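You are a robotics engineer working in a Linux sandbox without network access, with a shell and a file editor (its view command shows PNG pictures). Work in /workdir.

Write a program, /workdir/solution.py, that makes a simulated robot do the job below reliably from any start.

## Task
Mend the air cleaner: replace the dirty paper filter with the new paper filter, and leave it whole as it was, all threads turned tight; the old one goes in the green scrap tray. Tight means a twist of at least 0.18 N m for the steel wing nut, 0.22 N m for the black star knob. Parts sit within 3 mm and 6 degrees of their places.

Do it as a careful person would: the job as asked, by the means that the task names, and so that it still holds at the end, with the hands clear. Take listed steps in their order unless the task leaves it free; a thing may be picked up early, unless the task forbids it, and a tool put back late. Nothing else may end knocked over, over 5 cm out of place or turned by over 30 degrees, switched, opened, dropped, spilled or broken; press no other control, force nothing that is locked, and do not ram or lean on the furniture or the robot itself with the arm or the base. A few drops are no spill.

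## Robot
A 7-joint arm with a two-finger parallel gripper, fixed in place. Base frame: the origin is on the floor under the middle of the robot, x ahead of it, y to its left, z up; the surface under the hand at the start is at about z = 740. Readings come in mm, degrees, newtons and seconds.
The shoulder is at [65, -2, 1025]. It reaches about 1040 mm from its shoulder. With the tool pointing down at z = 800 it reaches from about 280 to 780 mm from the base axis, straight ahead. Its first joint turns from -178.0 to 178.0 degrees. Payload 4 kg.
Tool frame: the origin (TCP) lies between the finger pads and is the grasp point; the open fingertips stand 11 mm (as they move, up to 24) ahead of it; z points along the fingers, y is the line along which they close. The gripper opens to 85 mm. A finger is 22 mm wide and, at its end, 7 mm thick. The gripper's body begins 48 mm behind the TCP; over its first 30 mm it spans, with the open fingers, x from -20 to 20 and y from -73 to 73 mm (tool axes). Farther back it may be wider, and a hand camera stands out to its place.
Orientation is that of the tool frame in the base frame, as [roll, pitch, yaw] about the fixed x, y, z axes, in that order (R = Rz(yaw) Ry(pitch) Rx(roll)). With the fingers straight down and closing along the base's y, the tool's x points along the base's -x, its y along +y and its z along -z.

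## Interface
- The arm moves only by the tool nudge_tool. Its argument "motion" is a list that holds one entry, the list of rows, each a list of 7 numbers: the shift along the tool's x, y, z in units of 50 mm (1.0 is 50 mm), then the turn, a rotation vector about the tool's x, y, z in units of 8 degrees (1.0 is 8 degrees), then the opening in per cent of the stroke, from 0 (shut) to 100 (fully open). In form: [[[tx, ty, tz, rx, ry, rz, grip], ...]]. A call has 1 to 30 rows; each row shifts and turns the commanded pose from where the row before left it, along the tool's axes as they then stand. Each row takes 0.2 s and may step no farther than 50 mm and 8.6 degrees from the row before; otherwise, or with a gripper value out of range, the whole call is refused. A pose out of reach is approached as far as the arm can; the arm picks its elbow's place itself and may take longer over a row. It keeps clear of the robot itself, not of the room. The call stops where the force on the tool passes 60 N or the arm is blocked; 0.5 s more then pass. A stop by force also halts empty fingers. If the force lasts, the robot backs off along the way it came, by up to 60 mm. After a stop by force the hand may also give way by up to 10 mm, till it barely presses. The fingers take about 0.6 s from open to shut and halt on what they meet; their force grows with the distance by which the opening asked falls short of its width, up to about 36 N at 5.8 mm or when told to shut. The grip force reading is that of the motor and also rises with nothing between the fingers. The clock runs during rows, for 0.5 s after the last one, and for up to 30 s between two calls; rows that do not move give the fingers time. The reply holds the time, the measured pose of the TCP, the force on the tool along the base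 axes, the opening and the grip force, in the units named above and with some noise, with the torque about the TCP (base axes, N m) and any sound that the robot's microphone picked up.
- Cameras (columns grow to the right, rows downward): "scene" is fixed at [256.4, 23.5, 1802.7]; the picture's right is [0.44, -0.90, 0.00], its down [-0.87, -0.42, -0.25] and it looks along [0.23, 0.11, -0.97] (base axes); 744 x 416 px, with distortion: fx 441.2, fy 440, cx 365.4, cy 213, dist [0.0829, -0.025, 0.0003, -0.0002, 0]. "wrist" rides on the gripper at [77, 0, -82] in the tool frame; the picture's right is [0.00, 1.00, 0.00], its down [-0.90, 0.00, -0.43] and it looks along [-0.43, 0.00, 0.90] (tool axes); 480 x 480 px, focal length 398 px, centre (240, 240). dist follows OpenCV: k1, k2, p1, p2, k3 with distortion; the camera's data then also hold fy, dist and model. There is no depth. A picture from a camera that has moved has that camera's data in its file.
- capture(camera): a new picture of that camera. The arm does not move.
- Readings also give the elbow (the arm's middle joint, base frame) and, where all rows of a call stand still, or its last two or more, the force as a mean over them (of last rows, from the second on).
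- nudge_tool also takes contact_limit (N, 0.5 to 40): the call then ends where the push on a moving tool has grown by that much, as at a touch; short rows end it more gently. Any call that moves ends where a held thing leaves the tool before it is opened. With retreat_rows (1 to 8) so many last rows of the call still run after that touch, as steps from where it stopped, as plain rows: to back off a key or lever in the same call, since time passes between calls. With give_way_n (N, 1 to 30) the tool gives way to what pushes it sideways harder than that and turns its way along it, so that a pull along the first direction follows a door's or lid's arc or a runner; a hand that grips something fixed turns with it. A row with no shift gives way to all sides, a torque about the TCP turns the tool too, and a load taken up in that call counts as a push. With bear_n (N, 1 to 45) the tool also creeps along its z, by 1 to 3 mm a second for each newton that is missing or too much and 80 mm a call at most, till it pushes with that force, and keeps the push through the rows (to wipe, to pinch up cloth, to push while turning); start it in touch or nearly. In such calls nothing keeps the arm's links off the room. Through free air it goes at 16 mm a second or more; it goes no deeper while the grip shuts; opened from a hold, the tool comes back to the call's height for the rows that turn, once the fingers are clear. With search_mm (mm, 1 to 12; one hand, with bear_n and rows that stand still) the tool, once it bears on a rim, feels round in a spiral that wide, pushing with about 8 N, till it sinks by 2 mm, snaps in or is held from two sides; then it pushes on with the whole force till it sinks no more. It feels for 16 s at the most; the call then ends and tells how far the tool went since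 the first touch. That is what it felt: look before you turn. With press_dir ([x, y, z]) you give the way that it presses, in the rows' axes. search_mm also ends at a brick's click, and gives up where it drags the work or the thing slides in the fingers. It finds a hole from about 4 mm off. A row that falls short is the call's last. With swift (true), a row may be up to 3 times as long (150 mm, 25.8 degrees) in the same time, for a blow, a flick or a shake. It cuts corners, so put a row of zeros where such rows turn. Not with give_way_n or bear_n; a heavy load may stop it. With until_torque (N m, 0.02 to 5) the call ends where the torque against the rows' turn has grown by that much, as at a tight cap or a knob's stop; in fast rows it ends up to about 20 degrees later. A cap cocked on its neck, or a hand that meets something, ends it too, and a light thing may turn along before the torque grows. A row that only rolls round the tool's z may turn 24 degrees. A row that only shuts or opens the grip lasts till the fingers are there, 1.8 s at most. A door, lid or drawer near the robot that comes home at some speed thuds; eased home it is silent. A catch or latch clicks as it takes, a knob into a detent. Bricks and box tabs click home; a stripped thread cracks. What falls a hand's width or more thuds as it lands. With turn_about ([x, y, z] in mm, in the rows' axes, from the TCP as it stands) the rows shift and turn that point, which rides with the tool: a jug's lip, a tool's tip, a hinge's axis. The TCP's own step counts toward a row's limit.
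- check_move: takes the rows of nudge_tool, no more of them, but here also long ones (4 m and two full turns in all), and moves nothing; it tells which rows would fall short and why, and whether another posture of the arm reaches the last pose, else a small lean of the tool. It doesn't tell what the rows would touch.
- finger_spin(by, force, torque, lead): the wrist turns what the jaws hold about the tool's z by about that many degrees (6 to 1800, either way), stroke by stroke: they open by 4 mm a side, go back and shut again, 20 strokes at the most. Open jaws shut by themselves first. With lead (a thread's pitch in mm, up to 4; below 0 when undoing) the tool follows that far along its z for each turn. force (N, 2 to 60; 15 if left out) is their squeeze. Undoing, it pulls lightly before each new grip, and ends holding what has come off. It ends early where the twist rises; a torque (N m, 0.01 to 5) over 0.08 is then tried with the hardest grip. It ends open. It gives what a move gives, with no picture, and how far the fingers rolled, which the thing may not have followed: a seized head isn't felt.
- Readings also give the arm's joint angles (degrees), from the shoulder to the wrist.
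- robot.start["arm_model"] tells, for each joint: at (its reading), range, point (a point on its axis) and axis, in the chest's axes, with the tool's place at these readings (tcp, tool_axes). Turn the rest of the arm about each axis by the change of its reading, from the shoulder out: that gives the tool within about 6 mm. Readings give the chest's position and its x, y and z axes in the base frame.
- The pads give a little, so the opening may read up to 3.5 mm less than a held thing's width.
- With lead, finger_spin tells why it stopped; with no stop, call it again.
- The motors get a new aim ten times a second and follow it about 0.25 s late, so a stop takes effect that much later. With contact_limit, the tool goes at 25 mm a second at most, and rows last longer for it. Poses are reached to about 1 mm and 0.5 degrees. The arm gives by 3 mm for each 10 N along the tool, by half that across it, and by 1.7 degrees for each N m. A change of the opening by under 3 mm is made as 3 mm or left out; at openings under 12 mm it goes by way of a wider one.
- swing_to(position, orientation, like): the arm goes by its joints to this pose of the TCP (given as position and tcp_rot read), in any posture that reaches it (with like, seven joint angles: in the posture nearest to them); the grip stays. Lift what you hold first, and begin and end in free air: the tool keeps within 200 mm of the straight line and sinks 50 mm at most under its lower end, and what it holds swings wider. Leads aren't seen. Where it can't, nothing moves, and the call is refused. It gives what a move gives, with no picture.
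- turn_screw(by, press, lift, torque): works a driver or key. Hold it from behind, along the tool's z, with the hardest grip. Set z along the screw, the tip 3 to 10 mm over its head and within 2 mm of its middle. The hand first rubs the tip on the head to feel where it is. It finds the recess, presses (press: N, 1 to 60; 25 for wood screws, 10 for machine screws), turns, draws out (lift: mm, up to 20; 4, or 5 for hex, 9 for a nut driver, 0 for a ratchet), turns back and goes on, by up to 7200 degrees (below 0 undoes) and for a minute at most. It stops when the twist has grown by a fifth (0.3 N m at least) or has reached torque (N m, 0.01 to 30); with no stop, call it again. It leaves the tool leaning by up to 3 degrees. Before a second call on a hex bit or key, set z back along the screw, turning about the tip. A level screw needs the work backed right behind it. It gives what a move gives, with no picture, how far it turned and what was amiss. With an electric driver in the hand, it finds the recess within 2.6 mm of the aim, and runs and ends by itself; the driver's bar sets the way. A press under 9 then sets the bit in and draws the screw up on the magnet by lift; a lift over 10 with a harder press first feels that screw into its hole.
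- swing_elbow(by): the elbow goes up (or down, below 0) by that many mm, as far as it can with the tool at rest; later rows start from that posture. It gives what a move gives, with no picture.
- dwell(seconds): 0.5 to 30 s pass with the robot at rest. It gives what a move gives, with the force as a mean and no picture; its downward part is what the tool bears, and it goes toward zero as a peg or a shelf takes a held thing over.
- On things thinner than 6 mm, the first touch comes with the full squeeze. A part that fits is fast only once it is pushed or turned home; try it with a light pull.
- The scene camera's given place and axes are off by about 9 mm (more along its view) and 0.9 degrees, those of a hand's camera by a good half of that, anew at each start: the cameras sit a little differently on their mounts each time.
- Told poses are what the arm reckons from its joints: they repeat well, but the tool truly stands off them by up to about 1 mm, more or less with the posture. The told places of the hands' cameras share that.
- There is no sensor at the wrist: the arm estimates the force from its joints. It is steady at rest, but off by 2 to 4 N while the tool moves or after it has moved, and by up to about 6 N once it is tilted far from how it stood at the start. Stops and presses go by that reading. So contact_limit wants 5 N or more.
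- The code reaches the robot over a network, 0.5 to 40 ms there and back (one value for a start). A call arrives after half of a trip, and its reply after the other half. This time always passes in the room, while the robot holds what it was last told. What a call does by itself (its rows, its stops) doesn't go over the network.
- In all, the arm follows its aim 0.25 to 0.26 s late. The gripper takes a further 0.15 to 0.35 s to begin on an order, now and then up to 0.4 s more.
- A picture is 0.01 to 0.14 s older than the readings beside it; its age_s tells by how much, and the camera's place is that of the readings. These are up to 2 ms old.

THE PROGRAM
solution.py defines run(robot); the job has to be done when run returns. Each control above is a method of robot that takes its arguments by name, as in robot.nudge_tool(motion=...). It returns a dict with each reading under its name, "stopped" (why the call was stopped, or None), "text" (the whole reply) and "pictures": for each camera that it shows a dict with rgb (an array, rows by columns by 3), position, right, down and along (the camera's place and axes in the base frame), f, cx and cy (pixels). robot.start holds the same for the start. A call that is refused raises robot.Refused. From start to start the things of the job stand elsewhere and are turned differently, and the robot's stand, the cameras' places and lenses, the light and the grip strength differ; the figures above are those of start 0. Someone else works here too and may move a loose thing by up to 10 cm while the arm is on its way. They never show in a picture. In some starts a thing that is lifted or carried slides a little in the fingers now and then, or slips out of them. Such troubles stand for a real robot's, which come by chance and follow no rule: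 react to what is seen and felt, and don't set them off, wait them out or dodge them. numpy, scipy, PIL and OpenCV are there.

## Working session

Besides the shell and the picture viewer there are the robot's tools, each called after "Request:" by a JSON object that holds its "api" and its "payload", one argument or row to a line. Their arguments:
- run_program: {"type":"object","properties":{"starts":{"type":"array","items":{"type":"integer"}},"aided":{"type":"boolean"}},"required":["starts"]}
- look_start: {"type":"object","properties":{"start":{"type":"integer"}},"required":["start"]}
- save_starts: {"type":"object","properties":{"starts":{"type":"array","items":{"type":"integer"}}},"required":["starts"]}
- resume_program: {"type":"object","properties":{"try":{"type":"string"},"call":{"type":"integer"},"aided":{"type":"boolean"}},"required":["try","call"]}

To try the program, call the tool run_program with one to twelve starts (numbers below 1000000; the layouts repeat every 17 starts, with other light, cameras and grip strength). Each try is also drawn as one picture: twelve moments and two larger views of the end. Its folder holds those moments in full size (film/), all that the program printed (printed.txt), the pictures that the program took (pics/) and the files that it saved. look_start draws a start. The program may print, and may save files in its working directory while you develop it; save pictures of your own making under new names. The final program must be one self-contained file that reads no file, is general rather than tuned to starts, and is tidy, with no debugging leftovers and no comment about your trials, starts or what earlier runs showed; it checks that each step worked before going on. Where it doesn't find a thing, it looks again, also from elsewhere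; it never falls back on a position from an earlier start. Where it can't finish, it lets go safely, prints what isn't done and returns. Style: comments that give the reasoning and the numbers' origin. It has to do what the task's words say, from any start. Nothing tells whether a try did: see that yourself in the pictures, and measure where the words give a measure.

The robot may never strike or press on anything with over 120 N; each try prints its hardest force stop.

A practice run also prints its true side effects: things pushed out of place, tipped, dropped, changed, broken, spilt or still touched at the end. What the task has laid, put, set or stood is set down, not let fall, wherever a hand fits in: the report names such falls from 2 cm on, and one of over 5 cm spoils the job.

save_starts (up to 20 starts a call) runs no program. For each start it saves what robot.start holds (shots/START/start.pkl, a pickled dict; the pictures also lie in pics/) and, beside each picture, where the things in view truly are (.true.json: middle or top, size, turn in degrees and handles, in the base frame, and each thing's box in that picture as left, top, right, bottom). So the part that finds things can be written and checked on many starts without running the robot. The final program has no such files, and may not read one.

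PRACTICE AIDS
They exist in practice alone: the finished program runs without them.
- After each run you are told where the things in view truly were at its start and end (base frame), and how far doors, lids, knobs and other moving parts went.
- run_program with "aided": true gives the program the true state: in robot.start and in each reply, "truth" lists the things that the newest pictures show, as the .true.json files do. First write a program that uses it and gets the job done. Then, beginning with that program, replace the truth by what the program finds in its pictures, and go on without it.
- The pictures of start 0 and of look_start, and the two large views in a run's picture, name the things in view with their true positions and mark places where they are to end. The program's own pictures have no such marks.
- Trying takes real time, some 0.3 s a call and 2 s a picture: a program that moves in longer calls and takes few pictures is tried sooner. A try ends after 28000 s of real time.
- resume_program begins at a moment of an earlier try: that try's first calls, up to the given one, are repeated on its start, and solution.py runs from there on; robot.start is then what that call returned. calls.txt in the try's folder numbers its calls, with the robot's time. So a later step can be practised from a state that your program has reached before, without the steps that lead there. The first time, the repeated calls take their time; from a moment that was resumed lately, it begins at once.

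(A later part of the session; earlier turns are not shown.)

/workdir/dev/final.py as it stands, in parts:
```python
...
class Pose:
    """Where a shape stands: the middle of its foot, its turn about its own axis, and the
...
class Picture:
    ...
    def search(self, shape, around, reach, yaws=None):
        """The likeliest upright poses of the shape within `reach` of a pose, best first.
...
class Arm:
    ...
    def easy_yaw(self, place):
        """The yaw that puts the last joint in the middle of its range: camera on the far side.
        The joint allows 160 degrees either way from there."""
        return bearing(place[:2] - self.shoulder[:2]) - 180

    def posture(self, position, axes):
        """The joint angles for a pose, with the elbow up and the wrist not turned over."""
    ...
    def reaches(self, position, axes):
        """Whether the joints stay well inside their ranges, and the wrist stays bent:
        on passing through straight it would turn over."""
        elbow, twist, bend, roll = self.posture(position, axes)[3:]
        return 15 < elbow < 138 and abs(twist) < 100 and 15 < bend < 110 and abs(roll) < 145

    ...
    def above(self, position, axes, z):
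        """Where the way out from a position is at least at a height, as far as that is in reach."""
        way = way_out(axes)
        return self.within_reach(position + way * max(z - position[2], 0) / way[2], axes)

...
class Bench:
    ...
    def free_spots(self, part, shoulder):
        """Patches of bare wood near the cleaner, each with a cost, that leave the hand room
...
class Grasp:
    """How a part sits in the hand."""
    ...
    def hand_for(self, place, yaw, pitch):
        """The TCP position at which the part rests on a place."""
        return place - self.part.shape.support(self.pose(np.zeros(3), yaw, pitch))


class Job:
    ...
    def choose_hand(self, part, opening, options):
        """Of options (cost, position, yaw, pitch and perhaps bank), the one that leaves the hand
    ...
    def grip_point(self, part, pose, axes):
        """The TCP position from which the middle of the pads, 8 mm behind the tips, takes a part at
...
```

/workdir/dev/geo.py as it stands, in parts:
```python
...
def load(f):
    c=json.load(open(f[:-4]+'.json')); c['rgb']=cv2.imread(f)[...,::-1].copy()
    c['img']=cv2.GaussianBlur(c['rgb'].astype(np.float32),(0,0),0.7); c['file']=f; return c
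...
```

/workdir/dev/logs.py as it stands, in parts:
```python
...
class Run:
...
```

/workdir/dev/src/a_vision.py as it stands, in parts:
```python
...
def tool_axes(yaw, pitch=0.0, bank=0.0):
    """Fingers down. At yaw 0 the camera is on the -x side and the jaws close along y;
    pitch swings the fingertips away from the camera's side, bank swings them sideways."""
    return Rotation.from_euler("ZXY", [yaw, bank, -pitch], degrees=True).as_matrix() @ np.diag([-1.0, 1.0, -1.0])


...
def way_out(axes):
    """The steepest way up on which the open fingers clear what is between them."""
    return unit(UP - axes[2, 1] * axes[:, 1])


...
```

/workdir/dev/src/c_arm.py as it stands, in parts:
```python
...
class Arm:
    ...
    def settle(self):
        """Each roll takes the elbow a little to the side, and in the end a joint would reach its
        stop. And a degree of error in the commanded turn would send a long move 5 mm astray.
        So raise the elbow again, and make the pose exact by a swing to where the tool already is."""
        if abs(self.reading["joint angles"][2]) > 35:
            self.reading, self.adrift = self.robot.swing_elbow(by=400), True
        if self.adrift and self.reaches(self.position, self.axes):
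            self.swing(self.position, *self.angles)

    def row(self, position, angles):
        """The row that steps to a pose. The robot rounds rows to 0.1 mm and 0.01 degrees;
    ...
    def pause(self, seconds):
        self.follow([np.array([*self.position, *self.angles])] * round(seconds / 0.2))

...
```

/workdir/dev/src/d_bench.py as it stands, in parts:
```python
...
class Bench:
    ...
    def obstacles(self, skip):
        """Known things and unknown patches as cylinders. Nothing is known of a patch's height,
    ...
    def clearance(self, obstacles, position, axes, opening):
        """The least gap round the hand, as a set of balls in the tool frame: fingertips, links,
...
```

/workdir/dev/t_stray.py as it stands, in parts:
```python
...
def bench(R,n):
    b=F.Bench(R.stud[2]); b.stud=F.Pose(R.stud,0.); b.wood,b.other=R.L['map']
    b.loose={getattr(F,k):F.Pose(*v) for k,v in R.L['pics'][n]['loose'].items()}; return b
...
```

```bash
cd /workdir; cat dev/src/b_parts.py dev/src/d_bench.py; cat dev/src/z_dev.py; cat dev/x_drop.py dev/x_slide.py
```

```text
# ---------------------------------------------------------------- the parts

TRAY_FLOOR = 4.0
STUD_TOP = 162.6
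LOWEST_HAND = STUD_TOP - 47     # over the stud: the palm is 48 mm behind the TCP
SURE = 0.55                     # parts that are there score 0.65 and more, chance fits under 0.4


@dataclass(eq=False)
class Part:
    name: str
    shape: Shape
    seat: float = 0.0       # height of its foot in the assembled cleaner
    hold: float = 0.0       # height of the TCP over its foot when it is gripped
    width: float = 0.0      # what the gripper reads on it
    opening: float = 0.0    # the opening with which the fingers go round it
    entry: float = STUD_TOP     # height of its foot where it first meets something on the way down
    soft: bool = False
    # For the threaded parts:
    lead: float = 0.0       # the thread's pitch
    thread: float = 0.0     # height of its foot where the thread begins
    stroke: float = 0.0     # how far it is undone in one grip: a multiple of its period
    across: float = 0.0     # the hand's yaw against the part's when it is carried
    firm: float = 0.0       # what the gripper reads in the grip for torque, at the part's own yaw


CLEANER = Cleaner()
TRAY = Part("scrap tray", Tray())

# The filters and the foam are held as far down as LOWEST_HAND allows at their seats.
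# The small parts are held with the fingertips just above their feet.
KNOB = Part("star knob", Knob(), seat=154, hold=28, width=29.4, opening=46,
            lead=1.0, thread=160.4, stroke=240, firm=29.4)
COVER = Part("cover", Shape(
    [(36.2, 0), (36.2, 81.5), (33.15, 87.85), (21.2, 90.8), (21.2, 102.4), (19.7, 104)],
    [(36.2, 0), (33.15, 87.85), (21.2, 90.8), (21.2, 102.4), (19.7, 104), (3.7, 104)],
    "red", [(12, 104), (28, 89.5), (36.2, 70)]), seat=50, hold=72, width=71.5, opening=85, entry=119)
# Held by its wing tips the nut stays square and centred; for torque the pads take its hub,
# and the wings then bear on them.
NUT = Part("wing nut", WingNut(), seat=119, hold=26.3, width=36.5, opening=48,
           lead=1.25, thread=128, stroke=180, across=90, firm=14.3)
RETAINER = Part("retainer", Shape(
    [(29.1, 0), (29.1, 1.8), (13.2, 1.9), (13.2, 11.8), (12, 13)], [(29.1, 1.8), (12, 13), (4.4, 13)],
    "grey", [(8, 13), (19, 2), (25, 2), (19, 0)], under=[29.1, 4.4]), seat=106, hold=28, width=25.3, opening=46)
FOAM = Part("foam sleeve", Shape(
    [(29.3, 0), (29.3, 49.9), (28.4, 51)], [(29.3, 0.8), (28.4, 51), (24.1, 51)],
    "yellow", [(26.3, 51), (29.3, 40), (29.3, 20)], under=[24.1]),
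    seat=54, hold=62.5, width=56, opening=76, entry=106, soft=True)
DIRTY = Part("dirty filter", paper_filter("dull"), seat=50, hold=67, width=43.7, opening=64)
NEW = Part("new filter", paper_filter("red"), seat=50, hold=67, width=43.4, opening=64)
STACK = (FOAM, RETAINER, NUT, COVER, KNOB)      # what goes over the filter, in that order

# The foam is only nipped, by 6 mm, so that it stays round enough to go over the filter. Without
# the filter inside, it then bears barely 2 N and may creep down by a millimetre a second,
# so from the bench it is taken deeper.
FOAM_NIP = 52.5
FOAM_DEEP_HOLD = 48.0


# ---------------------------------------------------------------- the bench

class Bench:
    """What is known of the work place: its height, the stud, where the parts are, and a map,
    in 10 mm cells, of where bare wood or something unknown was seen."""
    CELL = 10

    def __init__(self, height):
        self.height = height
        self.stud = None            # the pose of the cleaner
        self.stacked = {}           # part -> pose, for parts on the stud
        self.loose = {}             # part -> pose, for parts that stand elsewhere
        x, y = np.meshgrid(np.arange(0, 1100, self.CELL), np.arange(-800, 800, self.CELL))
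        self.cells = np.stack([x, y], -1).astype(float)
        self.wood = np.zeros(x.shape, bool)
        self.other = np.zeros(x.shape, bool)

    def on_stud(self, height):
        return self.stud.foot + height * UP

    def distance(self, place):
        return np.linalg.norm(self.cells - place[:2], axis=2)

    def stand(self, part, pose):
        """Enter a loose part. It accounts for whatever unknown thing was seen there."""
        self.loose[part] = pose
        self.other &= self.distance(pose.foot) > part.shape.radius + 30

    def stack(self, part, pose):
        """Enter a part on the stud, which centres it."""
        self.stacked[part] = Pose(self.on_stud(pose.foot[2] - self.height), pose.yaw)

    def in_tray(self, part):
        """The tray's floor reaches 50 mm from its middle."""
        return part in self.loose and (abs(self.loose[TRAY].to_own(self.loose[part].foot)[:2]) < 45).all()

    def floor(self, points):
        """The height of what lies under points: the cleaner's plate, the tray's floor or the bench."""
        on_plate = (abs(self.stud.to_own(points)[:, :2]) < CLEANER.PLATE).all(1)
        in_tray = (abs(self.loose[TRAY].to_own(points)[:, :2]) < 58).all(1)
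        return 6.0 * on_plate + TRAY_FLOOR * in_tray

    def things(self, skip=None):
        """Known things as upright cylinders: x, y, radius, height. The cleaner is two of them."""
        rows = [(*self.stud.foot[:2], 74, 10), (*self.stud.foot[:2], 42, 175)]
        rows += [(*pose.foot[:2], part.shape.radius, pose.foot[2] - self.height + part.shape.height)
                 for part, pose in self.loose.items() if part is not skip]
        return np.array(rows)

    def sort_cells(self, picture):
        """The cells that a picture shows as wood, and as something that is not a known thing."""
        hidden = picture.covered.copy()
        for x, y, radius, top in self.things():
            rim = ring(radius + 8, self.height)[:, :3] + [x, y, 0]
            hidden |= picture.hull(np.vstack([rim, rim + (top + 5) * UP]))
        where = picture.index(picture.project(np.dstack([self.cells, np.full(self.wood.shape, self.height)])))
        wood = cv2.blur(picture.colours["wood"].astype(np.float32), (7, 7))[where]
        return ~hidden[where] & (wood > 0.6), ~hidden[where] & (wood < 0.3)

    def note(self, picture):
        wood, other = self.sort_cells(picture)
        self.wood |= wood
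        self.other |= other

    def still_free(self, picture, place, radius):
        """Whether the wood round a place is still bare. What has come there goes into the map."""
        taken = self.sort_cells(picture)[1] & self.wood
        if (taken & (self.distance(place) < radius)).sum() < 3:
            return True
        self.wood &= ~taken
        self.other |= taken
        return False

    def strays(self, picture, shape):
        """The middles of the new patches in a picture that lie amid wood and could be the shape:
        from a third of its foot's area to four times the largest part's. One that touches
        the bench's edge or another thing shows only where there was plain wood before."""
        least, places = (shape.profile[0, 0] / self.CELL) ** 2, []
        wood, other = self.sort_cells(picture)
        plain = cv2.erode((self.wood & ~self.other).astype(np.uint8), np.ones((3, 3))) > 0
        for cells in (other, other & plain):
            count, labels = cv2.connectedComponents(cells.astype(np.uint8))
            for patch in (labels == label for label in range(1, count)):
                round_it = cv2.dilate(patch.astype(np.uint8), np.ones((5, 5))).astype(bool) & ~patch
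                middle = np.array([*self.cells[patch].mean(0), self.height])
                new = (self.wood | ~self.other)[patch].mean() > 0.5 and all(apart(middle, p) > 20 for p in places)
                if new and least < patch.sum() < 300 and wood[round_it].mean() > 0.3:
                    places.append(middle)
        return places

    def obstacles(self, skip):
        """Known things and unknown patches as cylinders. Nothing is known of a patch's height,
        so it is taken to rise steeply from its border, as the leaning leaflet does."""
        patches = cv2.morphologyEx((self.other & ~self.wood).astype(np.uint8), cv2.MORPH_OPEN, np.ones((3, 3)))
        depth = self.CELL * cv2.distanceTransform(patches, cv2.DIST_L2, 3)
        near = (depth > 0) & (depth < 140)
        unknown = np.c_[self.cells[near], np.full(near.sum(), 7.0), 20 + 1.6 * depth[near]]
        return np.vstack([self.things(skip), unknown])

    def clearance(self, obstacles, position, axes, opening):
        """The least gap round the hand, as a set of balls in the tool frame: fingertips, links,
        palm, camera and wrist. Only the fingertips may come close to the bench top."""
        balls = [(0, side * y, z, radius) for y, z, radius in (
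            (opening / 2 + 3, fingertip(opening) - 10, 11), (opening / 2 + 10, -15, 14), (52, -55, 22))
            for side in (-1, 1)]
        balls = np.array(balls + [(0, 0, -70, 38), (77, 0, -82, 28), (45, 0, -100, 25), (60, 0, -185, 50),
                                  *((0, 0, z, 52) for z in (-130, -200, -260, -310))])
        x, y, z = (balls[:, :3] @ axes.T + position - self.height * UP).T[:, :, None]
        beside = np.maximum(np.hypot(x - obstacles[:, 0], y - obstacles[:, 1]) - obstacles[:, 2], 0)
        gaps = np.hypot(beside, np.maximum(z - obstacles[:, 3], 0)) - balls[:, 3:]
        return float(min(gaps.min(), (z - balls[:, 3:])[2:].min()))

    def free_spots(self, part, shoulder):
        """Patches of bare wood near the cleaner, each with a cost, that leave the hand room
        on all sides and would still be in reach if the part were pushed by 10 cm."""
        known = self.wood.copy()
        for x, y, radius, _ in self.things(part):
            known |= self.distance([x, y]) < radius + 40
        known = cv2.morphologyEx(known.astype(np.uint8), cv2.MORPH_CLOSE, np.ones((3, 3)))
        room = self.CELL * cv2.distanceTransform(known, cv2.DIST_L2, 3)
        for x, y, radius, top in self.things(part):
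            # Beside a tall thing the gripper's body and the camera need room, else just the fingers.
            tall = max(top, part.shape.height) > 60
            room = np.minimum(room, self.distance([x, y]) - radius - (25 if tall else -5))
        out = self.distance(shoulder)
        usable = self.wood & (out > 290) & (out < 590) & (room > part.shape.radius + 25)
        cost = self.distance(self.stud.foot) + 10 * np.maximum(part.shape.radius + 60 - room, 0)
        cost = (cost + np.maximum(390 - out, 0))[usable]
        return [(np.array([*self.cells[usable][i], self.height]), cost[i]) for i in np.argsort(cost)[:160:4]]


# ======== development logging (not part of the final program)
import pickle, traceback, functools, time as _time
LOG = dict(pics=[], fits=[], truth=[])
_depth = [0]
def _f(v, n=1): return np.round(np.asarray(v, float), n).tolist()
def _say(*a): print('  ' * _depth[0] + ' '.join(str(x) for x in a))
def _name(shape):
    for k, v in globals().items():
        if isinstance(v, Part) and v.shape is shape: return k
    return 'CLEANER'
_TRUTH = dict(KNOB='knob', COVER='cover', NUT='wing nut', RETAINER='retainer', FOAM='foam', DIRTY='dirty', NEW='new paper', TRAY='green scrap')
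def _truth(p, name):
    for t in getattr(p, 'truth', None) or []:
        if _TRUTH.get(name, '?') in t['name'] and 'centre' in t: return 'T %s z%s y%s t%s' % (t['centre'][:2], t['foot_top_z'][0], t['yaw'], t['tilt'])
    return ''
def _wrap(cls, name, before=None, after=None, indent=False):
    f = getattr(cls, name)
    @functools.wraps(f)
    def g(self, *a, **k):
        if before: before(self, *a, **k)
        _depth[0] += indent
        try: r = f(self, *a, **k)
        finally: _depth[0] -= indent
        if after: after(self, r, *a, **k)
        return r
    setattr(cls, name, g)
def _arg(a): return a.name if isinstance(a, Part) else _f(a) if isinstance(a, (np.ndarray, float)) and np.size(a) < 4 else '' if isinstance(a, (Pose, Picture, list, Shape, np.ndarray)) else a
for _n in [n for n, v in vars(Job).items() if callable(v) and n not in ('__init__', 'look', 'travel_height', 'travel', 'held_pose', 'mend', 'lookout', 'let_go', 'grip_point', 'choose_hand', 'close_on', 'suspects', 'see_held', 'look_round', 'look_at', 'check_foam')]:
    _wrap(Job, _n, lambda s, *a, _n=_n, **k: _say('>', _n, *[_arg(x) for x in a], 't=%.0f' % s.arm.reading['clock']),
          lambda s, r, *a, _n=_n, **k: _say('<', _n, r if isinstance(r, (bool, np.bool_)) else _f(r, 2)) if isinstance(r, (bool, np.bool_, tuple, float)) else None, True)
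def _looked(job, p, **k):
    p.n = len(LOG['pics']); r = p.raw; p.truth = r.get('truth'); LOG['job'] = job
    LOG['pics'].append({**{k: v for k, v in r.items() if k not in ('pictures', 'text')}, 'cam': {k: v for k, v in r['pictures']['wrist'].items() if k != 'rgb'},
                        'mount': job.camera.mount.copy(), 'margin': job.camera.margin,
                        'grasp': job.grasp and (_name(job.grasp.part.shape), job.grasp.offset.copy(), job.grasp.turn, job.grasp.level),
                        'loose': {_name(q.shape): (v.foot.copy(), v.yaw) for q, v in job.bench.loose.items()}})
_wrap(Picture, '__init__', lambda s, r, c: setattr(s, 'raw', r))
_wrap(Job, 'look', after=_looked)
_in = [0]
def _fitted(kind):
    def after(p, r, shape, around, *a, **k):
        if kind == 'find': _in[0] -= 1
        if _in[0]: return
        nm = _name(shape); d = p.tool.T @ (r.foot - around.foot)
        _say('#%d' % p.n, kind, nm, _f(r.foot), 'yaw %.1f' % (r.yaw % 360), 'dtool', _f(d, 2), 'dyaw %.1f' % (r.yaw - around.yaw), 'S %.2f' % r.score, _truth(p, nm))
    return after
_wrap(Picture, 'find', lambda *a, **k: _in.__setitem__(0, _in[0] + 1), _fitted('find'))
_wrap(Picture, 'refine', after=_fitted('refine'))
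def _heldtruth(arm):
    job = LOG.get('job')
    if not job or not job.grasp: return ''
    nm = _name(job.grasp.part.shape)
    for t in arm.reading.get('truth') or []:
        if _TRUTH[nm] in t['name'] and 'centre' in t:
            return 'H%s t%s y%s' % (_f(arm.tool.T @ (np.array(t['centre']) - arm.tcp)), t['tilt'], t['yaw'])
    return ''
def _moved(arm, poses, **k):
    if arm.reading['clock'] > _CAP: raise SystemError('time cap')
    x = arm.reading; e = Rotation.from_matrix(arm.tool @ arm.axes.T).as_rotvec(degrees=True)
    snd = [l[:90] for l in x['text'].split('\n') if 'sound' in l.lower() or 'hear' in l.lower()]
    _say('. %s y%.1f p%.0f%s' % (x['position'], arm.yaw, arm.pitch, ' b%d' % arm.angles[2] if arm.angles[2] else ''), 'e', _f(arm.tcp - arm.position), '%.1f' % e[2], 'F', x['contact_force'], 'Tz', x['wrist_torque'][2], 'w', x['gripper_width'], x['gripper_force'], 'j7 %.0f' % x['joint angles'][6], _heldtruth(arm),
         'n%d' % len(poses), *[f'{a[:2]}={b}' for a, b in k.items()], ('STOP ' + x['stopped'][8:70]) if x['stopped'] else ('SHORT ' + x['text'].split('out of reach')[1][35:130]) if arm.hindrance else '', *snd)
_CAP = 3000
_follow = Arm.follow
def _logged_follow(arm, poses, **k):
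    try: return _follow(arm, poses, **k)
    finally: _moved(arm, poses, **k)
Arm.follow = _logged_follow
_held = Job.see_held
def _see_held(job):
    _in[0] += 1; r = None
    try:
        r = _held(job); return r
    finally: _in[0] = 0; _say('#%d held' % (len(LOG['pics']) - 1), r if r is None else _f(r, 2), _heldtruth(job.arm))
Job.see_held = _see_held
_tri = triangulate
def triangulate(pictures, shape, place, offsets, most):
    t = _time.time(); r = _tri(pictures, shape, place, offsets, most)
    _say('#%d triangulate' % pictures[0].n, _name(shape), 'at', _f(place), '->', _f(r.foot), 'mid', _f(r.to_base(shape.height / 2 * UP)), 'lean %.0f way %.0f S %.2f' % (r.lean, bearing(r.axes[:, 2]), r.score), '%.0fs' % (_time.time() - t), next(filter(None, (_truth(p, _name(shape)) for p in pictures)), ''))
    return r
_lab = label_bearing
def label_bearing(pictures, foot):
    r = _lab(pictures, foot); _say('label', r, _truth(pictures[0], 'COVER')); return r
_wrap(Bench, 'still_free', after=lambda s, r, p, *a: _say('#%d still_free' % p.n, r))
_strays = Bench.strays
Bench.strays = lambda s, p, q: list(_strays(s, p, q))
_wrap(Bench, 'strays', after=lambda s, r, p, *a: _say('#%d strays' % p.n, [_f(x[:2], 0) for x in r]))
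_wrap(Arm, 'swing', after=lambda s, *a: _say('swung', s.reading['joint angles'], s.reading['clock'], _f(s.tcp - s.position), s.reading['stopped']))
_wrap(Job, 'adjust', after=lambda s, *a, **k: _say('mount', _f(s.camera.mount, 2), 'stud', _f(s.bench.stud.foot, 2), '%.1f' % s.bench.stud.yaw, 'wood', _f(s.camera.wood, 2)))
_run = run
def run(robot):
    try: _run(robot)
    except Exception: print(traceback.format_exc()[-1500:])
    finally:
        job = LOG.pop('job', None)
        if job: LOG.update(wood=job.camera.wood, mount=job.camera.mount, map=(job.bench.wood, job.bench.other), stud=job.bench.stud and job.bench.stud.foot)
        pickle.dump(LOG, open('log.pkl', 'wb'))
        print(' ' * 2000)
        print('END', job and job.arm.reading['clock'])

import random
_P, _CAP = 0.4, 6000
class _Dropper:
    def __init__(s, robot):
        s.robot, s.start, s.Refused = robot, robot.start, robot.Refused
        s.rng = random.Random(int(sum(robot.start['position']) * 10) + _SEED); s.g = None; s.left = 1e9; s.count = 0
    def __getattr__(s, n): return getattr(s.robot, n)
    def nudge_tool(s, motion, **k):
        job = LOG.get('job'); g = job and job.grasp; rows = motion[0]
        if g is not s.g:
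            s.g = g; s.left = s.rng.uniform(30, 480) if g and s.rng.random() < _P and s.count < 6 and g.part.name in _PARTS else 1e9
        for i, r in enumerate(rows):
            s.left -= 50 * np.linalg.norm(r[:3])
            if s.left < 0:
                s.left = 1e9; s.count += 1
                wide = min(100, 100 * (job.arm.width + 14) / 85.3)
                k = {a: b for a, b in k.items() if a != 'contact_limit' or True}
                cut = rows[:max(i - 1, 0)] + [q[:6] + [wide] for q in rows[max(i - 1, 0):i + 2]]
                s.robot.nudge_tool(motion=[cut], **k)
                s.robot.nudge_tool(motion=[[[0] * 6 + [wide]] * 2])
                x = s.robot.nudge_tool(motion=[[[0] * 6 + [r[6]]]])
                x['stopped'] = 'stopped in row 1: the held thing left the tool; the commanded pose is now the measured one'
                print('DROP', g.part.name, x['position'], [(t['centre'], t['foot_top_z'][0], t['tilt']) for t in x.get('truth') or [] if 'centre' in t and _TRUTH[_name(g.part.shape)] in t['name']])
                return x
        return s.robot.nudge_tool(motion=motion, **k)
_run2 = run
def run(robot): _run2(_Dropper(robot))
_SEED = 0
_PARTS = [p.name for p in (DIRTY, NEW, *STACK)]

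_bring = Job.bring; _once = set()
def _slid_bring(job, part):
    _bring(job, part)
    if part not in _once and not part.soft:
        _once.add(part)
        d = random.Random(int(sum(job.robot.start['position']) * 10) + len(_once)).choice([6.5, 6.5, 4, 9, -6])
        job.grasp.offset[2] += d; print('DROP fake slide', part.name, d)
Job.bring = _slid_bring
```

```bash
cd /workdir; ls runs/030_start2; grep -n "" runs/030_start2/calls.txt | sed -n 1,3p | cut -c1-400; grep -n "slipped\|left the tool\|give way\|gave way" runs/030_start2/calls.txt | cut -c1-400 | head
```

```text
calls.txt
film
film.png
log.pkl
pics
printed.txt
solution.py
1:1 1.2 s nudge_tool
2:2 9.0 s swing_to
3:3 10.5 s nudge_tool
```

```bash
cd /workdir; for s in runs/030_start*; do echo "== $s"; grep -n "DROP\|went wrong\|Stopped\|mended" $s/printed.txt | cut -c1-130 | head -14; done; grep -n "class Cleaner" -A42 dev/src/a_vision.py
```

```text
== runs/030_start10
224:DROP cover [490.6, 143.3, 994.1] [([498.0, 168.0, 792.0], 740.0, 0)]
226:To take off the cover went wrong: it slipped from the fingers.
571:DROP fake slide new filter 6.5
640:DROP fake slide retainer 4
677:DROP fake slide wing nut 6.5
839:To fit the cover went wrong: it slipped from the fingers.
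865:To fit the cover went wrong: the hand has no place in reach for the cover.
903:To fit the cover went wrong: the hand has no place in reach for the cover.
941:To fit the cover went wrong: the hand has no place in reach for the cover.
979:To fit the cover went wrong: the hand has no place in reach for the cover.
1017:To fit the cover went wrong: the hand has no place in reach for the cover.
1055:To fit the cover went wrong: the hand has no place in reach for the cover.
1093:To fit the cover went wrong: the hand has no place in reach for the cover.
1131:To fit the cover went wrong: the hand has no place in reach for the cover.
== runs/030_start13
582:DROP fake slide new filter 4
661:DROP fake slide retainer 9
698:DROP wing nut [409.6, 160.1, 960.8] [([410.0, 159.0, 748.0], 740.0, 0)]
700:To fit the wing nut went wrong: it slipped from the fingers.
741:DROP fake slide wing nut -6
821:To fit the wing nut went wrong: it slipped from the fingers.
1035:DROP fake slide cover 6.5
1079:DROP fake slide star knob 9
1211:The air cleaner is mended.
== runs/030_start15
225:DROP cover [507.6, 273.9, 994.2] [([530.0, 297.0, 776.0], 733.0, 90)]
227:To take off the cover went wrong: it slipped from the fingers.
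495:DROP retainer [440.0, 30.0, 959.3] [([427.0, 22.0, 746.0], 740.0, 0)]
497:To take off the retainer went wrong: it slipped from the fingers.
610:DROP fake slide new filter 6.5
678:DROP fake slide retainer 4
715:DROP fake slide wing nut -6
796:To fit the wing nut went wrong: the wing nut is stuck on the stud.
1001:DROP fake slide cover 9
1069:DROP fake slide star knob -6
1149:To fit the star knob went wrong: the star knob is stuck on the stud.
1324:The air cleaner is mended.
== runs/030_start16
492:DROP foam sleeve [557.5, -22.2, 983.7] []
495:To take off the foam sleeve went wrong: it slipped from the fingers.
574:DROP fake slide new filter 9
643:DROP fake slide retainer -6
724:To fit the retainer went wrong: the retainer is stuck on the stud.
788:To fit the wing nut went wrong: it slipped from the fingers.
855:DROP fake slide wing nut 9
1038:DROP fake slide cover 6.5
1082:DROP star knob [649.6, 109.7, 950.8] [([519.0, 92.0, 755.0], 733.0, 90)]
1084:To fit the star knob went wrong: it slipped from the fingers.
1118:DROP star knob [509.1, 100.0, 960.3] [([466.0, -120.0, 750.0], 740.0, 180)]
1120:To fit the star knob went wrong: it slipped from the fingers.
1215:To fit the star knob went wrong: the star knob could not be picked up.
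1240:DROP star knob [595.4, -99.8, 959.6] [([722.0, -50.0, 750.0], 740.0, 0)]
== runs/030_start2
569:DROP fake slide new filter 4
647:DROP fake slide retainer 9
684:DROP fake slide wing nut -6
731:To fit the wing nut went wrong: it slipped from the fingers.
762:To fit the wing nut went wrong: something was in the hand's way.
788:To fit the wing nut went wrong: something was in the hand's way.
814:To fit the wing nut went wrong: something was in the hand's way.
840:To fit the wing nut went wrong: something was in the hand's way.
867:To fit the wing nut went wrong: something was in the hand's way.
893:To fit the wing nut went wrong: something was in the hand's way.
919:To fit the wing nut went wrong: something was in the hand's way.
945:To fit the wing nut went wrong: something was in the hand's way.
971:To fit the wing nut went wrong: something was in the hand's way.
997:To fit the wing nut went wrong: something was in the hand's way.
== runs/030_start4
429:To take off the wing nut went wrong: it slipped from the fingers.
601:DROP fake slide new filter 4
672:DROP fake slide retainer 9
709:DROP fake slide wing nut 6.5
883:DROP fake slide cover 6.5
926:DROP fake slide star knob 6.5
1063:The air cleaner is mended.
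== runs/030_start6
578:DROP fake slide new filter 4
646:DROP fake slide retainer 6.5
683:DROP fake slide wing nut 6.5
842:DROP cover [499.8, 389.9, 995.1] [([606.0, 629.0, 776.0], 725.0, 90)]
844:To fit the cover went wrong: it slipped from the fingers.
869:DROP cover [598.7, 611.2, 902.7] [([624.0, 687.0, 776.0], 731.0, 90)]
871:To fit the cover went wrong: it slipped from the fingers.
935:DROP fake slide cover 6.5
1004:DROP fake slide star knob -6
1084:To fit the star knob went wrong: the star knob is stuck on the stud.
1254:The air cleaner is mended.
== runs/030_start7
492:DROP foam sleeve [569.0, -26.4, 985.9] [([565.0, 0.0, 766.0], 740.0, 0)]
495:To take off the foam sleeve went wrong: it slipped from the fingers.
533:DROP dirty filter [481.3, 57.0, 1035.5] [([479.0, 20.0, 765.0], 732.0, 98)]
535:To scrap the dirty filter went wrong: it slipped from the fingers.
602:DROP dirty filter [629.7, -121.4, 948.3] [([627.0, -123.0, 768.0], 740.0, 0)]
604:To scrap the dirty filter went wrong: it slipped from the fingers.
690:DROP fake slide new filter 6.5
758:DROP fake slide retainer 6.5
795:DROP fake slide wing nut 6.5
964:DROP fake slide cover 6.5
1007:DROP star knob [548.0, 110.4, 936.0] [([550.0, 110.0, 910.0], 900.0, 0)]
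1009:To fit the star knob went wrong: it slipped from the fingers.
1176:The air cleaner is mended.
== runs/030_start8
574:DROP fake slide new filter 9
645:DROP fake slide retainer -6
726:To fit the retainer went wrong: the retainer is stuck on the stud.
792:DROP fake slide wing nut 4
979:DROP fake slide cover 6.5
1024:DROP fake slide star knob 9
1187:The air cleaner is mended.
== runs/030_start9
201:DROP star knob [540.1, 250.4, 960.6] [([519.0, 238.0, 750.0], 740.0, 0)]
203:To take off the star knob went wrong: it slipped from the fingers.
582:DROP fake slide new filter 9
647:DROP retainer [539.4, 339.4, 865.3] [([540.0, 337.0, 746.0], 740.0, 0)]
649:To fit the retainer went wrong: it slipped from the fingers.
689:DROP fake slide retainer 6.5
726:DROP fake slide wing nut 6.5
893:DROP fake slide cover 9
936:DROP fake slide star knob 6.5
1074:The air cleaner is mended.
214:class Cleaner(Shape):
215-    """The assembled cleaner: its dish and cover on a plate that is 6 mm thick."""
216-    period = 180
217-    PLATE = (39.6, 61.4)        # half its sides
218-
219-    def __init__(self):
220-        super().__init__(
221-            [(20, 0), (21, 45.9), (40, 46), (40, 56), (36.2, 56.1), (36.2, 131.5), (33.15, 137.85),
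222-             (21.2, 140.8), (21.2, 152.4), (19.7, 154), (15, 154.1), (17, 174)],
223-            [(40, 46), (33.15, 137.85), (19.7, 154)], "red", [(28, 139.5), (35, 135), (36.2, 122)])
224-
225-    def outline(self, eye):
226-        """Of a side of the plate that faces the eye, the lower edge is the outline."""
227-        corners = np.array([(1, 1), (-1, 1), (-1, -1), (1, -1), (1, 1)]) * self.PLATE
228-        rows = [super().outline(eye)]
229-        for a, b in zip(corners, corners[1:]):
230-            z = 0 if (eye[:2] - (a + b) / 2) @ (a + b) > 0 else 6
231-            rows.append(trace([(*a, z), (*b, z)], 6))
232-        return np.vstack(rows)
233-
234-
235-class Tray(Shape):
236-    """An open box whose rim is 127 x 117 mm, 35 mm up."""
237-    period = 180
238-
239-    def __init__(self):
240-        super().__init__([(82, 0), (82, 35)], [(82, 35)], "green", [(20, 4), (38, 4), (54, 30)])
241-        sides = [[(-52, 58.5 * s, 34), (52, 58.5 * s, 34)] for s in (-1, 1)]
242-        sides += [[(63.5 * s, -47, 34), (63.5 * s, 47, 34)] for s in (-1, 1)]
243-        self.lines = np.vstack([trace(side, 6) for side in sides])
244-
245-    def contains(self, points):
246-        return np.zeros(points.shape[:-1], bool)
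247-
248-    def outline(self, eye):
249-        return NO_LINES
250-
251-
252-def paper_filter(colour):
253-    return Shape([(29.1, 0), (29.1, 3.9), (21, 4), (21.1, 51.8), (22.2, 51.9), (22.2, 54.5), (20.75, 56)],
254-                 [(29.1, 3.9), (22.2, 51.9), (20.75, 56), (4.5, 56)],
255-                 colour, [(10, 56), (17, 56), (26, 4), (20, 0)], under=[29.1, 4.5])
256-
```

```bash
cd /workdir; cat > dev/t_heldstat.py <<'E'
import re,glob,pickle,sys,numpy as np,collections
out=collections.defaultdict(list)
for run in sys.argv[1:]:
  for d in sorted(glob.glob(f'runs/{run}_start*')):
    try: L=pickle.load(open(d+'/log.pkl','rb'))
    except Exception: continue
    for line in open(d+'/printed.txt'):
        m=re.search(r'#(\d+) held (\[[^\]]*\])',line)
        if m:
            g=L['pics'][int(m.group(1))]['grasp']; s=np.array(eval(m.group(2)))-g[1]
            if abs(g[3])<1: out[g[0]].append((s[2]+s[0]/0.6,s[0],s[2]))
for k,v in out.items():
    v=np.array(v); print(k,len(v),'slid',np.round(np.percentile(v[:,0],[0,5,50,95,100]),1),'z',np.round(np.percentile(v[:,2],[0,5,50,95,100]),1))
E
python dev/t_heldstat.py 027 029 030
```

```text
NEW 65 slid [-1.2 -0.8 -0.   0.7  1. ] z [-0.8 -0.6 -0.   0.3  0.5]
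RETAINER 67 slid [-0.9 -0.4 -0.   0.7  1.2] z [-1.7 -1.3 -0.2  0.3  0.4]
NUT 71 slid [-2.9 -1.9 -0.   1.1  4.1] z [-0.6 -0.4  0.2  1.   1.7]
COVER 70 slid [-1.8 -1.3  0.1  0.9  1.4] z [-0.9 -0.5 -0.1  0.2  0.7]
KNOB 69 slid [-9.6 -2.9 -0.3  1.1  1.7] z [-7.4 -1.2  0.3  1.4  1.9]
```

```bash
cd /workdir; sed -n 1,60p dev/t_stray.py; sed -n 1,40p dev/logs.py
```

```text
from logs import *
def bench(R,n):
    b=F.Bench(R.stud[2]); b.stud=F.Pose(R.stud,0.); b.wood,b.other=R.L['map']
    b.loose={getattr(F,k):F.Pose(*v) for k,v in R.L['pics'][n]['loose'].items()}; return b
NM={'star knob':'KNOB','cover':'COVER','wing nut':'NUT','retainer':'RETAINER','foam sleeve':'FOAM','dirty filter':'DIRTY','new filter':'NEW'}
TR=dict(KNOB='knob', COVER='cover', NUT='wing nut', RETAINER='retainer', FOAM='foam', DIRTY='dirty', NEW='new paper')
if __name__=='__main__':
  tot=fa=0
  for run,starts in ((26,[1,3,4,6,8,10,11,13,14,15,16,0]),(25,[2,3,5,12])):
    for st in starts:
        R=Run(run,st); part=None; k=0
        for l in open(R.dir+'/printed.txt'):
            m=re.search(r'> hunt ([a-z ]+?)  t=',l)
            if m: part=NM[m[1]]
            m=re.search(r'#(\d+) strays (.*)',l)
            if m and k<9:
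                k+=1; n=int(m[1]); p=R.pic(n); c=[x[:2].round() for x in bench(R,n).strays(p,getattr(F,part).shape)]; old=eval(m[2]); t=R.truth(n,TR[part])
                d=lambda cs: round(min([F.apart(x,t['centre']) for x in cs]+[999])) if t else None
                extra=[x.tolist() for x in c if all(F.apart(x,o)>20 for o in old)]
                tot+=1; fa+=len(extra)
                if extra or (t and d(c)>30): print(run,st,n,part,t and t['centre'],'old',d(old),len(old),'new',d(c),extra)
  print(tot,fa)
import pickle,glob,re,sys,numpy as np,cv2
from PIL import Image
sys.path.insert(0,'/workdir/dev')
import final as F
class Run:
    def __init__(s,run,start):
        s.dir=f'/workdir/runs/{run:03d}_start{start}'; s.L=pickle.load(open(s.dir+'/log.pkl','rb'))
        s.files=sorted(glob.glob(s.dir+'/pics/*wrist.png'),key=lambda f:int(re.search(r'(\d+)_wrist',f)[1]))[1:]
        s.cam=F.Camera(); s.cam.mount=s.L['mount']; s.cam.wood=s.L['wood']; s.cam.margin=1.0; s.n=len(s.L['pics']); s.stud=s.L['stud']
    def pic(s,n):
        r=dict(s.L['pics'][n]); r['pictures']={'wrist':{**r['cam'],'rgb':np.array(Image.open(s.files[n]).convert('RGB'))}}
        p=F.Picture(r,s.cam); p.truth=r.get('truth') or []; p.raw=r; return p
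    def truth(s,n,name): return next((t for t in s.L['pics'][n].get('truth') or [] if name in t['name'] and 'centre' in t),None)
```

```bash
cd /workdir; cat > dev/t_park.py <<'E'
from t_stray import *
from itertools import product
R=Run(30,10); n=108; b=bench(R,n); print(R.stud,{k.name:v.foot.round() for k,v in b.loose.items()})
class Rb: start={'chest position':[0,0,1024.8],'gripper_width':85,'position':[500,0,1000],'tcp_rot':[180,0,180]}
job=F.Job(Rb()); job.bench=b; arm=job.arm
sp=b.free_spots(F.COVER,arm.shoulder); print(len(sp),[s[0][:2].tolist() for s in sp])
for level,off in ((-65,[-11.5,0,12.6]),(-55,[-11.5,0,12.6])):
    ax=F.tool_axes(0.,level); offset=np.array(off)+ax.T@(-52*F.UP)
    g=F.Grasp(F.COVER,offset,level,0.)
    for spot,c in sp[:40:8]:
        for d in range(-150,151,30):
            yaw=arm.easy_yaw(spot)+d; p=g.hand_for(spot,yaw,level); axes=F.tool_axes(yaw,level)
            way=[arm.above(p,axes,b.height+265),p+(124)*F.way_out(axes),p]
            if spot is sp[0][0]: print(level,spot[:2],d,[arm.posture(q,axes)[3:].round().astype(int).tolist() for q in way],[int(arm.reaches(q,axes)) for q in way])
E
cd dev; python t_park.py; grep -n "def way_out" -A8 src/a_vision.py;  grep -n "def tool_axes" -A8 src/a_vision.py
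```

```text
[649.84117672 210.32683151 739.70004605] {'scrap tray': array([724.,  42., 740.]), 'star knob': array([520., 280., 740.]), 'dirty filter': array([723.,  43., 744.])}
40 [[470.0, 130.0], [520.0, 60.0], [460.0, 140.0], [510.0, 60.0], [490.0, 80.0], [460.0, 120.0], [490.0, 70.0], [520.0, 40.0], [470.0, 90.0], [500.0, 50.0], [480.0, 120.0], [500.0, 90.0], [460.0, 90.0], [500.0, 40.0], [450.0, 100.0], [430.0, 140.0], [440.0, 110.0], [490.0, 40.0], [440.0, 170.0], [460.0, 160.0], [430.0, 120.0], [470.0, 50.0], [460.0, 60.0], [450.0, 70.0], [520.0, 0.0], [490.0, 20.0], [450.0, 60.0], [400.0, 190.0], [470.0, 30.0], [440.0, 70.0], [400.0, 180.0], [530.0, -20.0], [410.0, 200.0], [480.0, 10.0], [490.0, 0.0], [390.0, 210.0], [390.0, 230.0], [400.0, 160.0], [410.0, 130.0], [470.0, 160.0]]
-65 [470. 130.] -150 [[35, 26, 140, -152], [39, 22, 133, -157], [36, 20, 124, -161]] [0, 0, 0]
-65 [470. 130.] -120 [[61, 38, 118, -142], [64, 36, 112, -148], [62, 34, 103, -154]] [0, 0, 0]
-65 [470. 130.] -90 [[89, 49, 96, -141], [92, 49, 90, -148], [90, 50, 82, -157]] [1, 0, 0]
-65 [470. 130.] -60 [[117, 67, 75, -145], [120, 70, 71, -157], [118, 77, 66, -175]] [1, 0, 0]
-65 [470. 130.] -30 [[143, 101, 59, -157], [147, 112, 65, -180], [144, 120, 77, 154]] [0, 0, 0]
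-65 [470. 130.] 0 [[157, -180, 51, 180], [164, -180, 88, 180], [160, -180, 125, -180]] [0, 0, 0]
-65 [470. 130.] 30 [[143, -101, 59, 157], [147, -112, 65, 180], [144, -120, 77, -154]] [0, 0, 0]
-65 [470. 130.] 60 [[117, -67, 75, 145], [120, -70, 71, 157], [118, -77, 66, 175]] [1, 0, 0]
-65 [470. 130.] 90 [[89, -49, 96, 141], [92, -49, 90, 148], [90, -50, 82, 157]] [1, 0, 0]
-65 [470. 130.] 120 [[61, -38, 118, 142], [64, -36, 112, 148], [62, -34, 103, 154]] [0, 0, 0]
-65 [470. 130.] 150 [[35, -26, 140, 152], [39, -22, 133, 157], [36, -20, 124, 161]] [0, 0, 0]
-55 [470. 130.] -150 [[44, 20, 130, -156], [49, 18, 121, -159], [50, 16, 110, -163]] [0, 0, 0]
-55 [470. 130.] -120 [[65, 33, 111, -142], [69, 31, 104, -147], [71, 31, 93, -154]] [0, 0, 0]
-55 [470. 130.] -90 [[90, 45, 90, -136], [94, 45, 83, -143], [95, 47, 73, -154]] [1, 1, 0]
-55 [470. 130.] -60 [[115, 61, 69, -134], [119, 66, 63, -147], [120, 77, 57, -168]] [1, 0, 0]
-55 [470. 130.] -30 [[136, 89, 46, -136], [142, 107, 49, -162], [144, 126, 63, 165]] [1, 0, 0]
-55 [470. 130.] 0 [[147, -180, 22, 180], [154, -180, 49, 180], [158, -180, 93, -180]] [0, 0, 0]
-55 [470. 130.] 30 [[136, -89, 46, 136], [142, -107, 49, 162], [144, -126, 63, -165]] [1, 0, 0]
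-55 [470. 130.] 60 [[115, -61, 69, 134], [119, -66, 63, 147], [120, -77, 57, 168]] [1, 0, 0]
-55 [470. 130.] 90 [[90, -45, 90, 136], [94, -45, 83, 143], [95, -47, 73, 154]] [1, 1, 0]
-55 [470. 130.] 120 [[65, -33, 111, 142], [69, -31, 104, 147], [71, -31, 93, 154]] [0, 0, 0]
-55 [470. 130.] 150 [[44, -20, 130, 156], [49, -18, 121, 159], [50, -16, 110, 163]] [0, 0, 0]
48:def way_out(axes):
49-    """The steepest way up on which the open fingers clear what is between them."""
50-    return unit(UP - axes[2, 1] * axes[:, 1])
51-
52-
53-def bearing(vector):
54-    return float(np.degrees(np.arctan2(vector[1], vector[0])))
55-
56-
36:def tool_axes(yaw, pitch=0.0, bank=0.0):
37-    """Fingers down. At yaw 0 the camera is on the -x side and the jaws close along y;
38-    pitch swings the fingertips away from the camera's side, bank swings them sideways."""
39-    return Rotation.from_euler("ZXY", [yaw, bank, -pitch], degrees=True).as_matrix() @ np.diag([-1.0, 1.0, -1.0])
40-
41-
42-def tool_angles(axes):
43-    """The reverse of tool_axes."""
44-    yaw, bank, nod = Rotation.from_matrix(axes * [-1, 1, -1]).as_euler("ZXY", degrees=True)
```

```bash
cd /workdir; python - <<'E'
import re
p='dev/src/d_bench.py'; s=open(p).read()
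old='''        return [(np.array([*self.cells[usable][i], self.height]), cost[i]) for i in np.argsort(cost)[:160:4]]
'''
new='''        # The best are sampled closely; a slanting hand may have to make do with one of the others.
        order = np.argsort(cost)
        return [(np.array([*self.cells[usable][i], self.height]), cost[i]) for i in (*order[:160:4], *order[160::16])]
'''
assert old in s; open(p,'w').write(s.replace(old,new))

p='dev/src/c_arm.py'; s=open(p).read()
old='''        """Each roll takes the elbow a little to the side, and in the end a joint would reach its
        stop. And a degree of error in the commanded turn would send a long move 5 mm astray.
        So raise the elbow again, and make the pose exact by a swing to where the tool already is."""
        if abs(self.reading["joint angles"][2]) > 35:
'''
new='''        """In free air. Each roll takes the elbow a little to the side, and in the end a joint would
        reach its stop. And a degree of error in the commanded turn would send a long move 5 mm astray.
        So raise the elbow again, and make the pose exact by a swing to where the tool already is."""
        if np.linalg.norm(self.tcp - self.position) > 2.5:      # the hand gave way at a stop
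            self.pause(0.6)
            self.position, self.adrift = self.tcp, True
        if abs(self.reading["joint angles"][2]) > 35:
'''
assert old in s; open(p,'w').write(s.replace(old,new))
E
dev/build.sh; cat > dev/t_park2.py <<'E'
from t_stray import *
from itertools import product
import time
class Rb: start={'chest position':[0,0,1024.8],'gripper_width':85,'position':[500,0,1000],'tcp_rot':[180,0,180]}
def one(args):
    run,st=args; R=Run(run,st); out=[]
    for part,pick in ((F.COVER,lambda c:c[-1]),(F.NEW,lambda c:c[-1]),(F.KNOB,lambda c:c[-1])):
        nm=[k for k,v in vars(F).items() if v is part][0]
        c=[i for i,p in enumerate(R.L['pics']) if p['grasp'] and p['grasp'][0]==nm]
        if not c: continue
        b=bench(R,c[-1]); job=F.Job(Rb()); job.bench=b; arm=job.arm
        sp=b.free_spots(part,arm.shoulder); row=[]
        for level in (-100,-85,-75,-65,-55,-45,-30,35,60):
            ax=F.tool_axes(0.,level); pose=F.Pose(np.zeros(3)); pos=job.grip_point(part,pose,ax)
            g=F.Grasp(part,ax.T@(-pos),level,0.)
            pitches=np.unique(np.clip(level,job.PITCHES[0]+np.array(STEPS),job.PITCHES[1])); t=time.time()
            try:
                p,y,pi=job.choose_hand(part,part.opening,[(0.1*cost+2*abs(pitch-level),g.hand_for(spot,yaw,pitch),yaw,pitch) for (spot,cost),pitch in product(sp,pitches) for yaw in arm.easy_yaw(spot)+np.arange(-120,121,30)])
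                row.append('%d/%d'%(pi-level,b.clearance(b.obstacles(part),p,F.tool_axes(y,pi),part.opening)))
            except F.Mishap: row.append('XX')
        out.append('%d %d %-6s n%d %s %.1fs'%(run,st,nm,len(sp),' '.join('%7s'%r for r in row),time.time()-t))
    return '\n'.join(out)
STEPS=eval(sys.argv[1])
from multiprocessing import Pool
with Pool(4) as P:
    for o in P.imap(one,[(30,10),(30,2),(30,4),(30,6),(30,7),(30,8),(30,9),(30,13),(30,15),(27,45),(27,46),(27,51),(27,52),(27,54),(27,56),(27,48)]): print(o)
E
cd dev; nproc; time python t_park2.py "[0,8,16]"
```

```text
1683 dev/final.py
2
30 10 COVER  n107   30/98    7/45    0/46    0/31    0/55    0/53    0/69    0/26  -25/28 1.1s
30 10 NEW    n92   38/34    7/34    0/36    0/50    0/55    0/45    0/33    0/59  -25/60 0.8s
30 10 KNOB   n143    30/6   15/10     5/7    0/13    0/19    0/23    0/26    0/22  -25/28 1.3s
30 2 COVER  n86   30/76    7/25    0/31    0/20    0/63    0/66    0/69    0/34  -25/45 1.0s
30 2 NEW    n68   38/51    7/34    0/36    0/50    0/35    0/44    0/36    0/48  -25/54 0.8s
30 2 KNOB   n123    30/6   15/10     5/7    0/12    0/19    0/23    0/26    0/22  -25/28 1.4s
30 4 COVER  n70   30/81    7/45    0/46    0/30    0/53    0/62    0/69    0/30  -25/31 0.6s
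30 4 NEW    n55   38/50    7/34    0/20    0/35    0/25    0/30    0/48    0/59  -25/57 0.6s
30 4 KNOB   n107    30/6   15/10     5/7    0/13    0/19    0/23    0/26    0/22  -25/28 1.1s
30 6 COVER  n74  30/100    7/40    0/46    0/59    0/63    0/66    0/69    0/65  -25/74 0.7s
30 6 NEW    n72  38/150    7/34    0/36    0/49    0/20    0/46    0/61    0/49  -25/47 0.8s
30 6 KNOB   n121    30/6   15/10     5/7    0/13    0/19    0/23    0/26    0/22  -25/28 1.1s
30 7 COVER  n70  30/139    7/45    0/46    0/59    0/63    0/66    0/69    0/61  -25/61 0.8s
30 7 NEW    n58  38/104    7/26    0/26    0/35    0/40    0/44    0/51    0/41  -25/45 0.5s
30 7 KNOB   n108    30/6   15/10     5/7    0/13    0/19    0/23    0/26    0/22  -25/28 1.2s
30 8 COVER  n65  30/134    7/45    0/46    0/59    0/63    0/66    0/69    0/63  -25/72 0.7s
30 8 NEW    n56   38/43    7/23    0/23    0/23    0/24    0/25    0/33    0/36  -25/40 0.5s
30 8 KNOB   n109    30/6   15/10     5/7    0/13    0/19    0/23    0/26    0/22  -25/28 1.1s
30 9 COVER  n96   30/77    7/39    0/46    0/59    0/63    0/66    0/69    0/22  -25/24 1.2s
30 9 NEW    n80   38/22    7/34    0/36    0/23    0/55    0/45    0/40    0/25  -25/32 1.1s
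30 9 KNOB   n132    30/6   15/10     5/7    0/13    0/19    0/23    0/26    0/21  -25/21 1.9s
30 13 COVER  n74  30/135    7/45    0/46    0/59    0/63    0/66    0/69    0/65  -25/74 0.7s
30 13 NEW    n63  38/114    7/34    0/36    0/50    0/55    0/38    0/48    0/20  -25/29 0.5s
30 13 KNOB   n112    30/6   15/10     5/7    0/13    0/19    0/23    0/26    0/22  -25/26 1.1s
30 15 COVER  n79  30/103    7/45    0/46    0/59    0/63    0/66    0/69    0/48  -25/49 0.8s
30 15 NEW    n65   38/96     7/6    0/16    0/50    0/55    0/59    0/64    0/24  -25/32 0.7s
30 15 KNOB   n116    30/6   15/10     5/7    0/13    0/19    0/23    0/26    0/22  -25/26 1.3s
27 45 COVER  n67   30/89     7/7    0/19    0/59    0/31    0/64    0/69    0/36  -25/22 0.7s
27 45 NEW    n60   38/77    7/34    0/36    0/50    0/34    0/51    0/48    0/34  -25/22 0.6s
27 45 KNOB   n109    30/6   15/10     5/7    0/13    0/19    0/23    0/26    0/22  -25/28 1.1s
27 46 COVER  n58  30/139    7/45    0/46    0/59    0/63    0/66    0/69    0/62  -25/65 0.7s
27 46 NEW    n57   38/84    7/34    0/36    0/16    0/25    0/39    0/40    0/33  -25/37 0.7s
27 46 KNOB   n117    30/3   15/10     5/7    0/13    0/19    0/23    0/26    0/22  -25/28 1.6s
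27 51 COVER  n72  30/136    7/45    0/46    0/59    0/63    0/66    0/69    0/65  -25/74 0.7s
27 51 NEW    n64  38/140    7/34    0/36    0/50    0/49    0/23    0/35    0/59  -25/56 0.5s
27 51 KNOB   n113    30/6   15/10     5/7    0/13    0/19    0/23    0/26    0/22  -25/28 0.8s
27 52 COVER  n91   30/89    7/23    0/14    0/55    0/63    0/66    0/69    0/53  -25/62 0.8s
27 52 NEW    n69   38/29    7/34    0/36    0/50    0/55    0/44    0/46    0/31  -25/36 0.6s
27 52 KNOB   n127    30/6   15/10     5/7    0/13    0/19    0/23    0/26    0/22  -25/28 0.8s
27 54 COVER  n68  30/131    7/45    0/46    0/59    0/63    0/66    0/69    0/65  -25/72 0.7s
27 54 NEW    n55  38/122    7/34    0/36    0/50    0/55    0/59    0/57    0/32  -25/39 0.8s
27 54 KNOB   n115    30/4   15/10     5/4    0/13    0/19    0/20    0/26    0/22  -25/28 1.1s
27 56 COVER  n82  30/129    7/38    0/46    0/59    0/46    0/66    0/69    0/32  -25/42 1.1s
27 56 NEW    n70   38/76    7/34    0/36    0/50    0/23    0/37    0/64    0/39  -25/20 0.8s
27 56 KNOB   n130    30/6   15/10     5/7    0/13    0/19    0/23    0/26    0/22  -25/21 0.6s
27 48 COVER  n77  30/140    7/45    0/46    0/59    0/63    0/66    0/69    0/65  -25/72 0.9s
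27 48 NEW    n60   38/68    7/34    0/36    0/50    0/35    0/59    0/22    0/40  -25/40 0.3s
27 48 KNOB   n121    30/6   15/10     5/7    0/13    0/16    0/23    0/26    0/21  -25/21 0.6s
real	1m39.801s
user	3m7.398s
sys	0m0.167s
```

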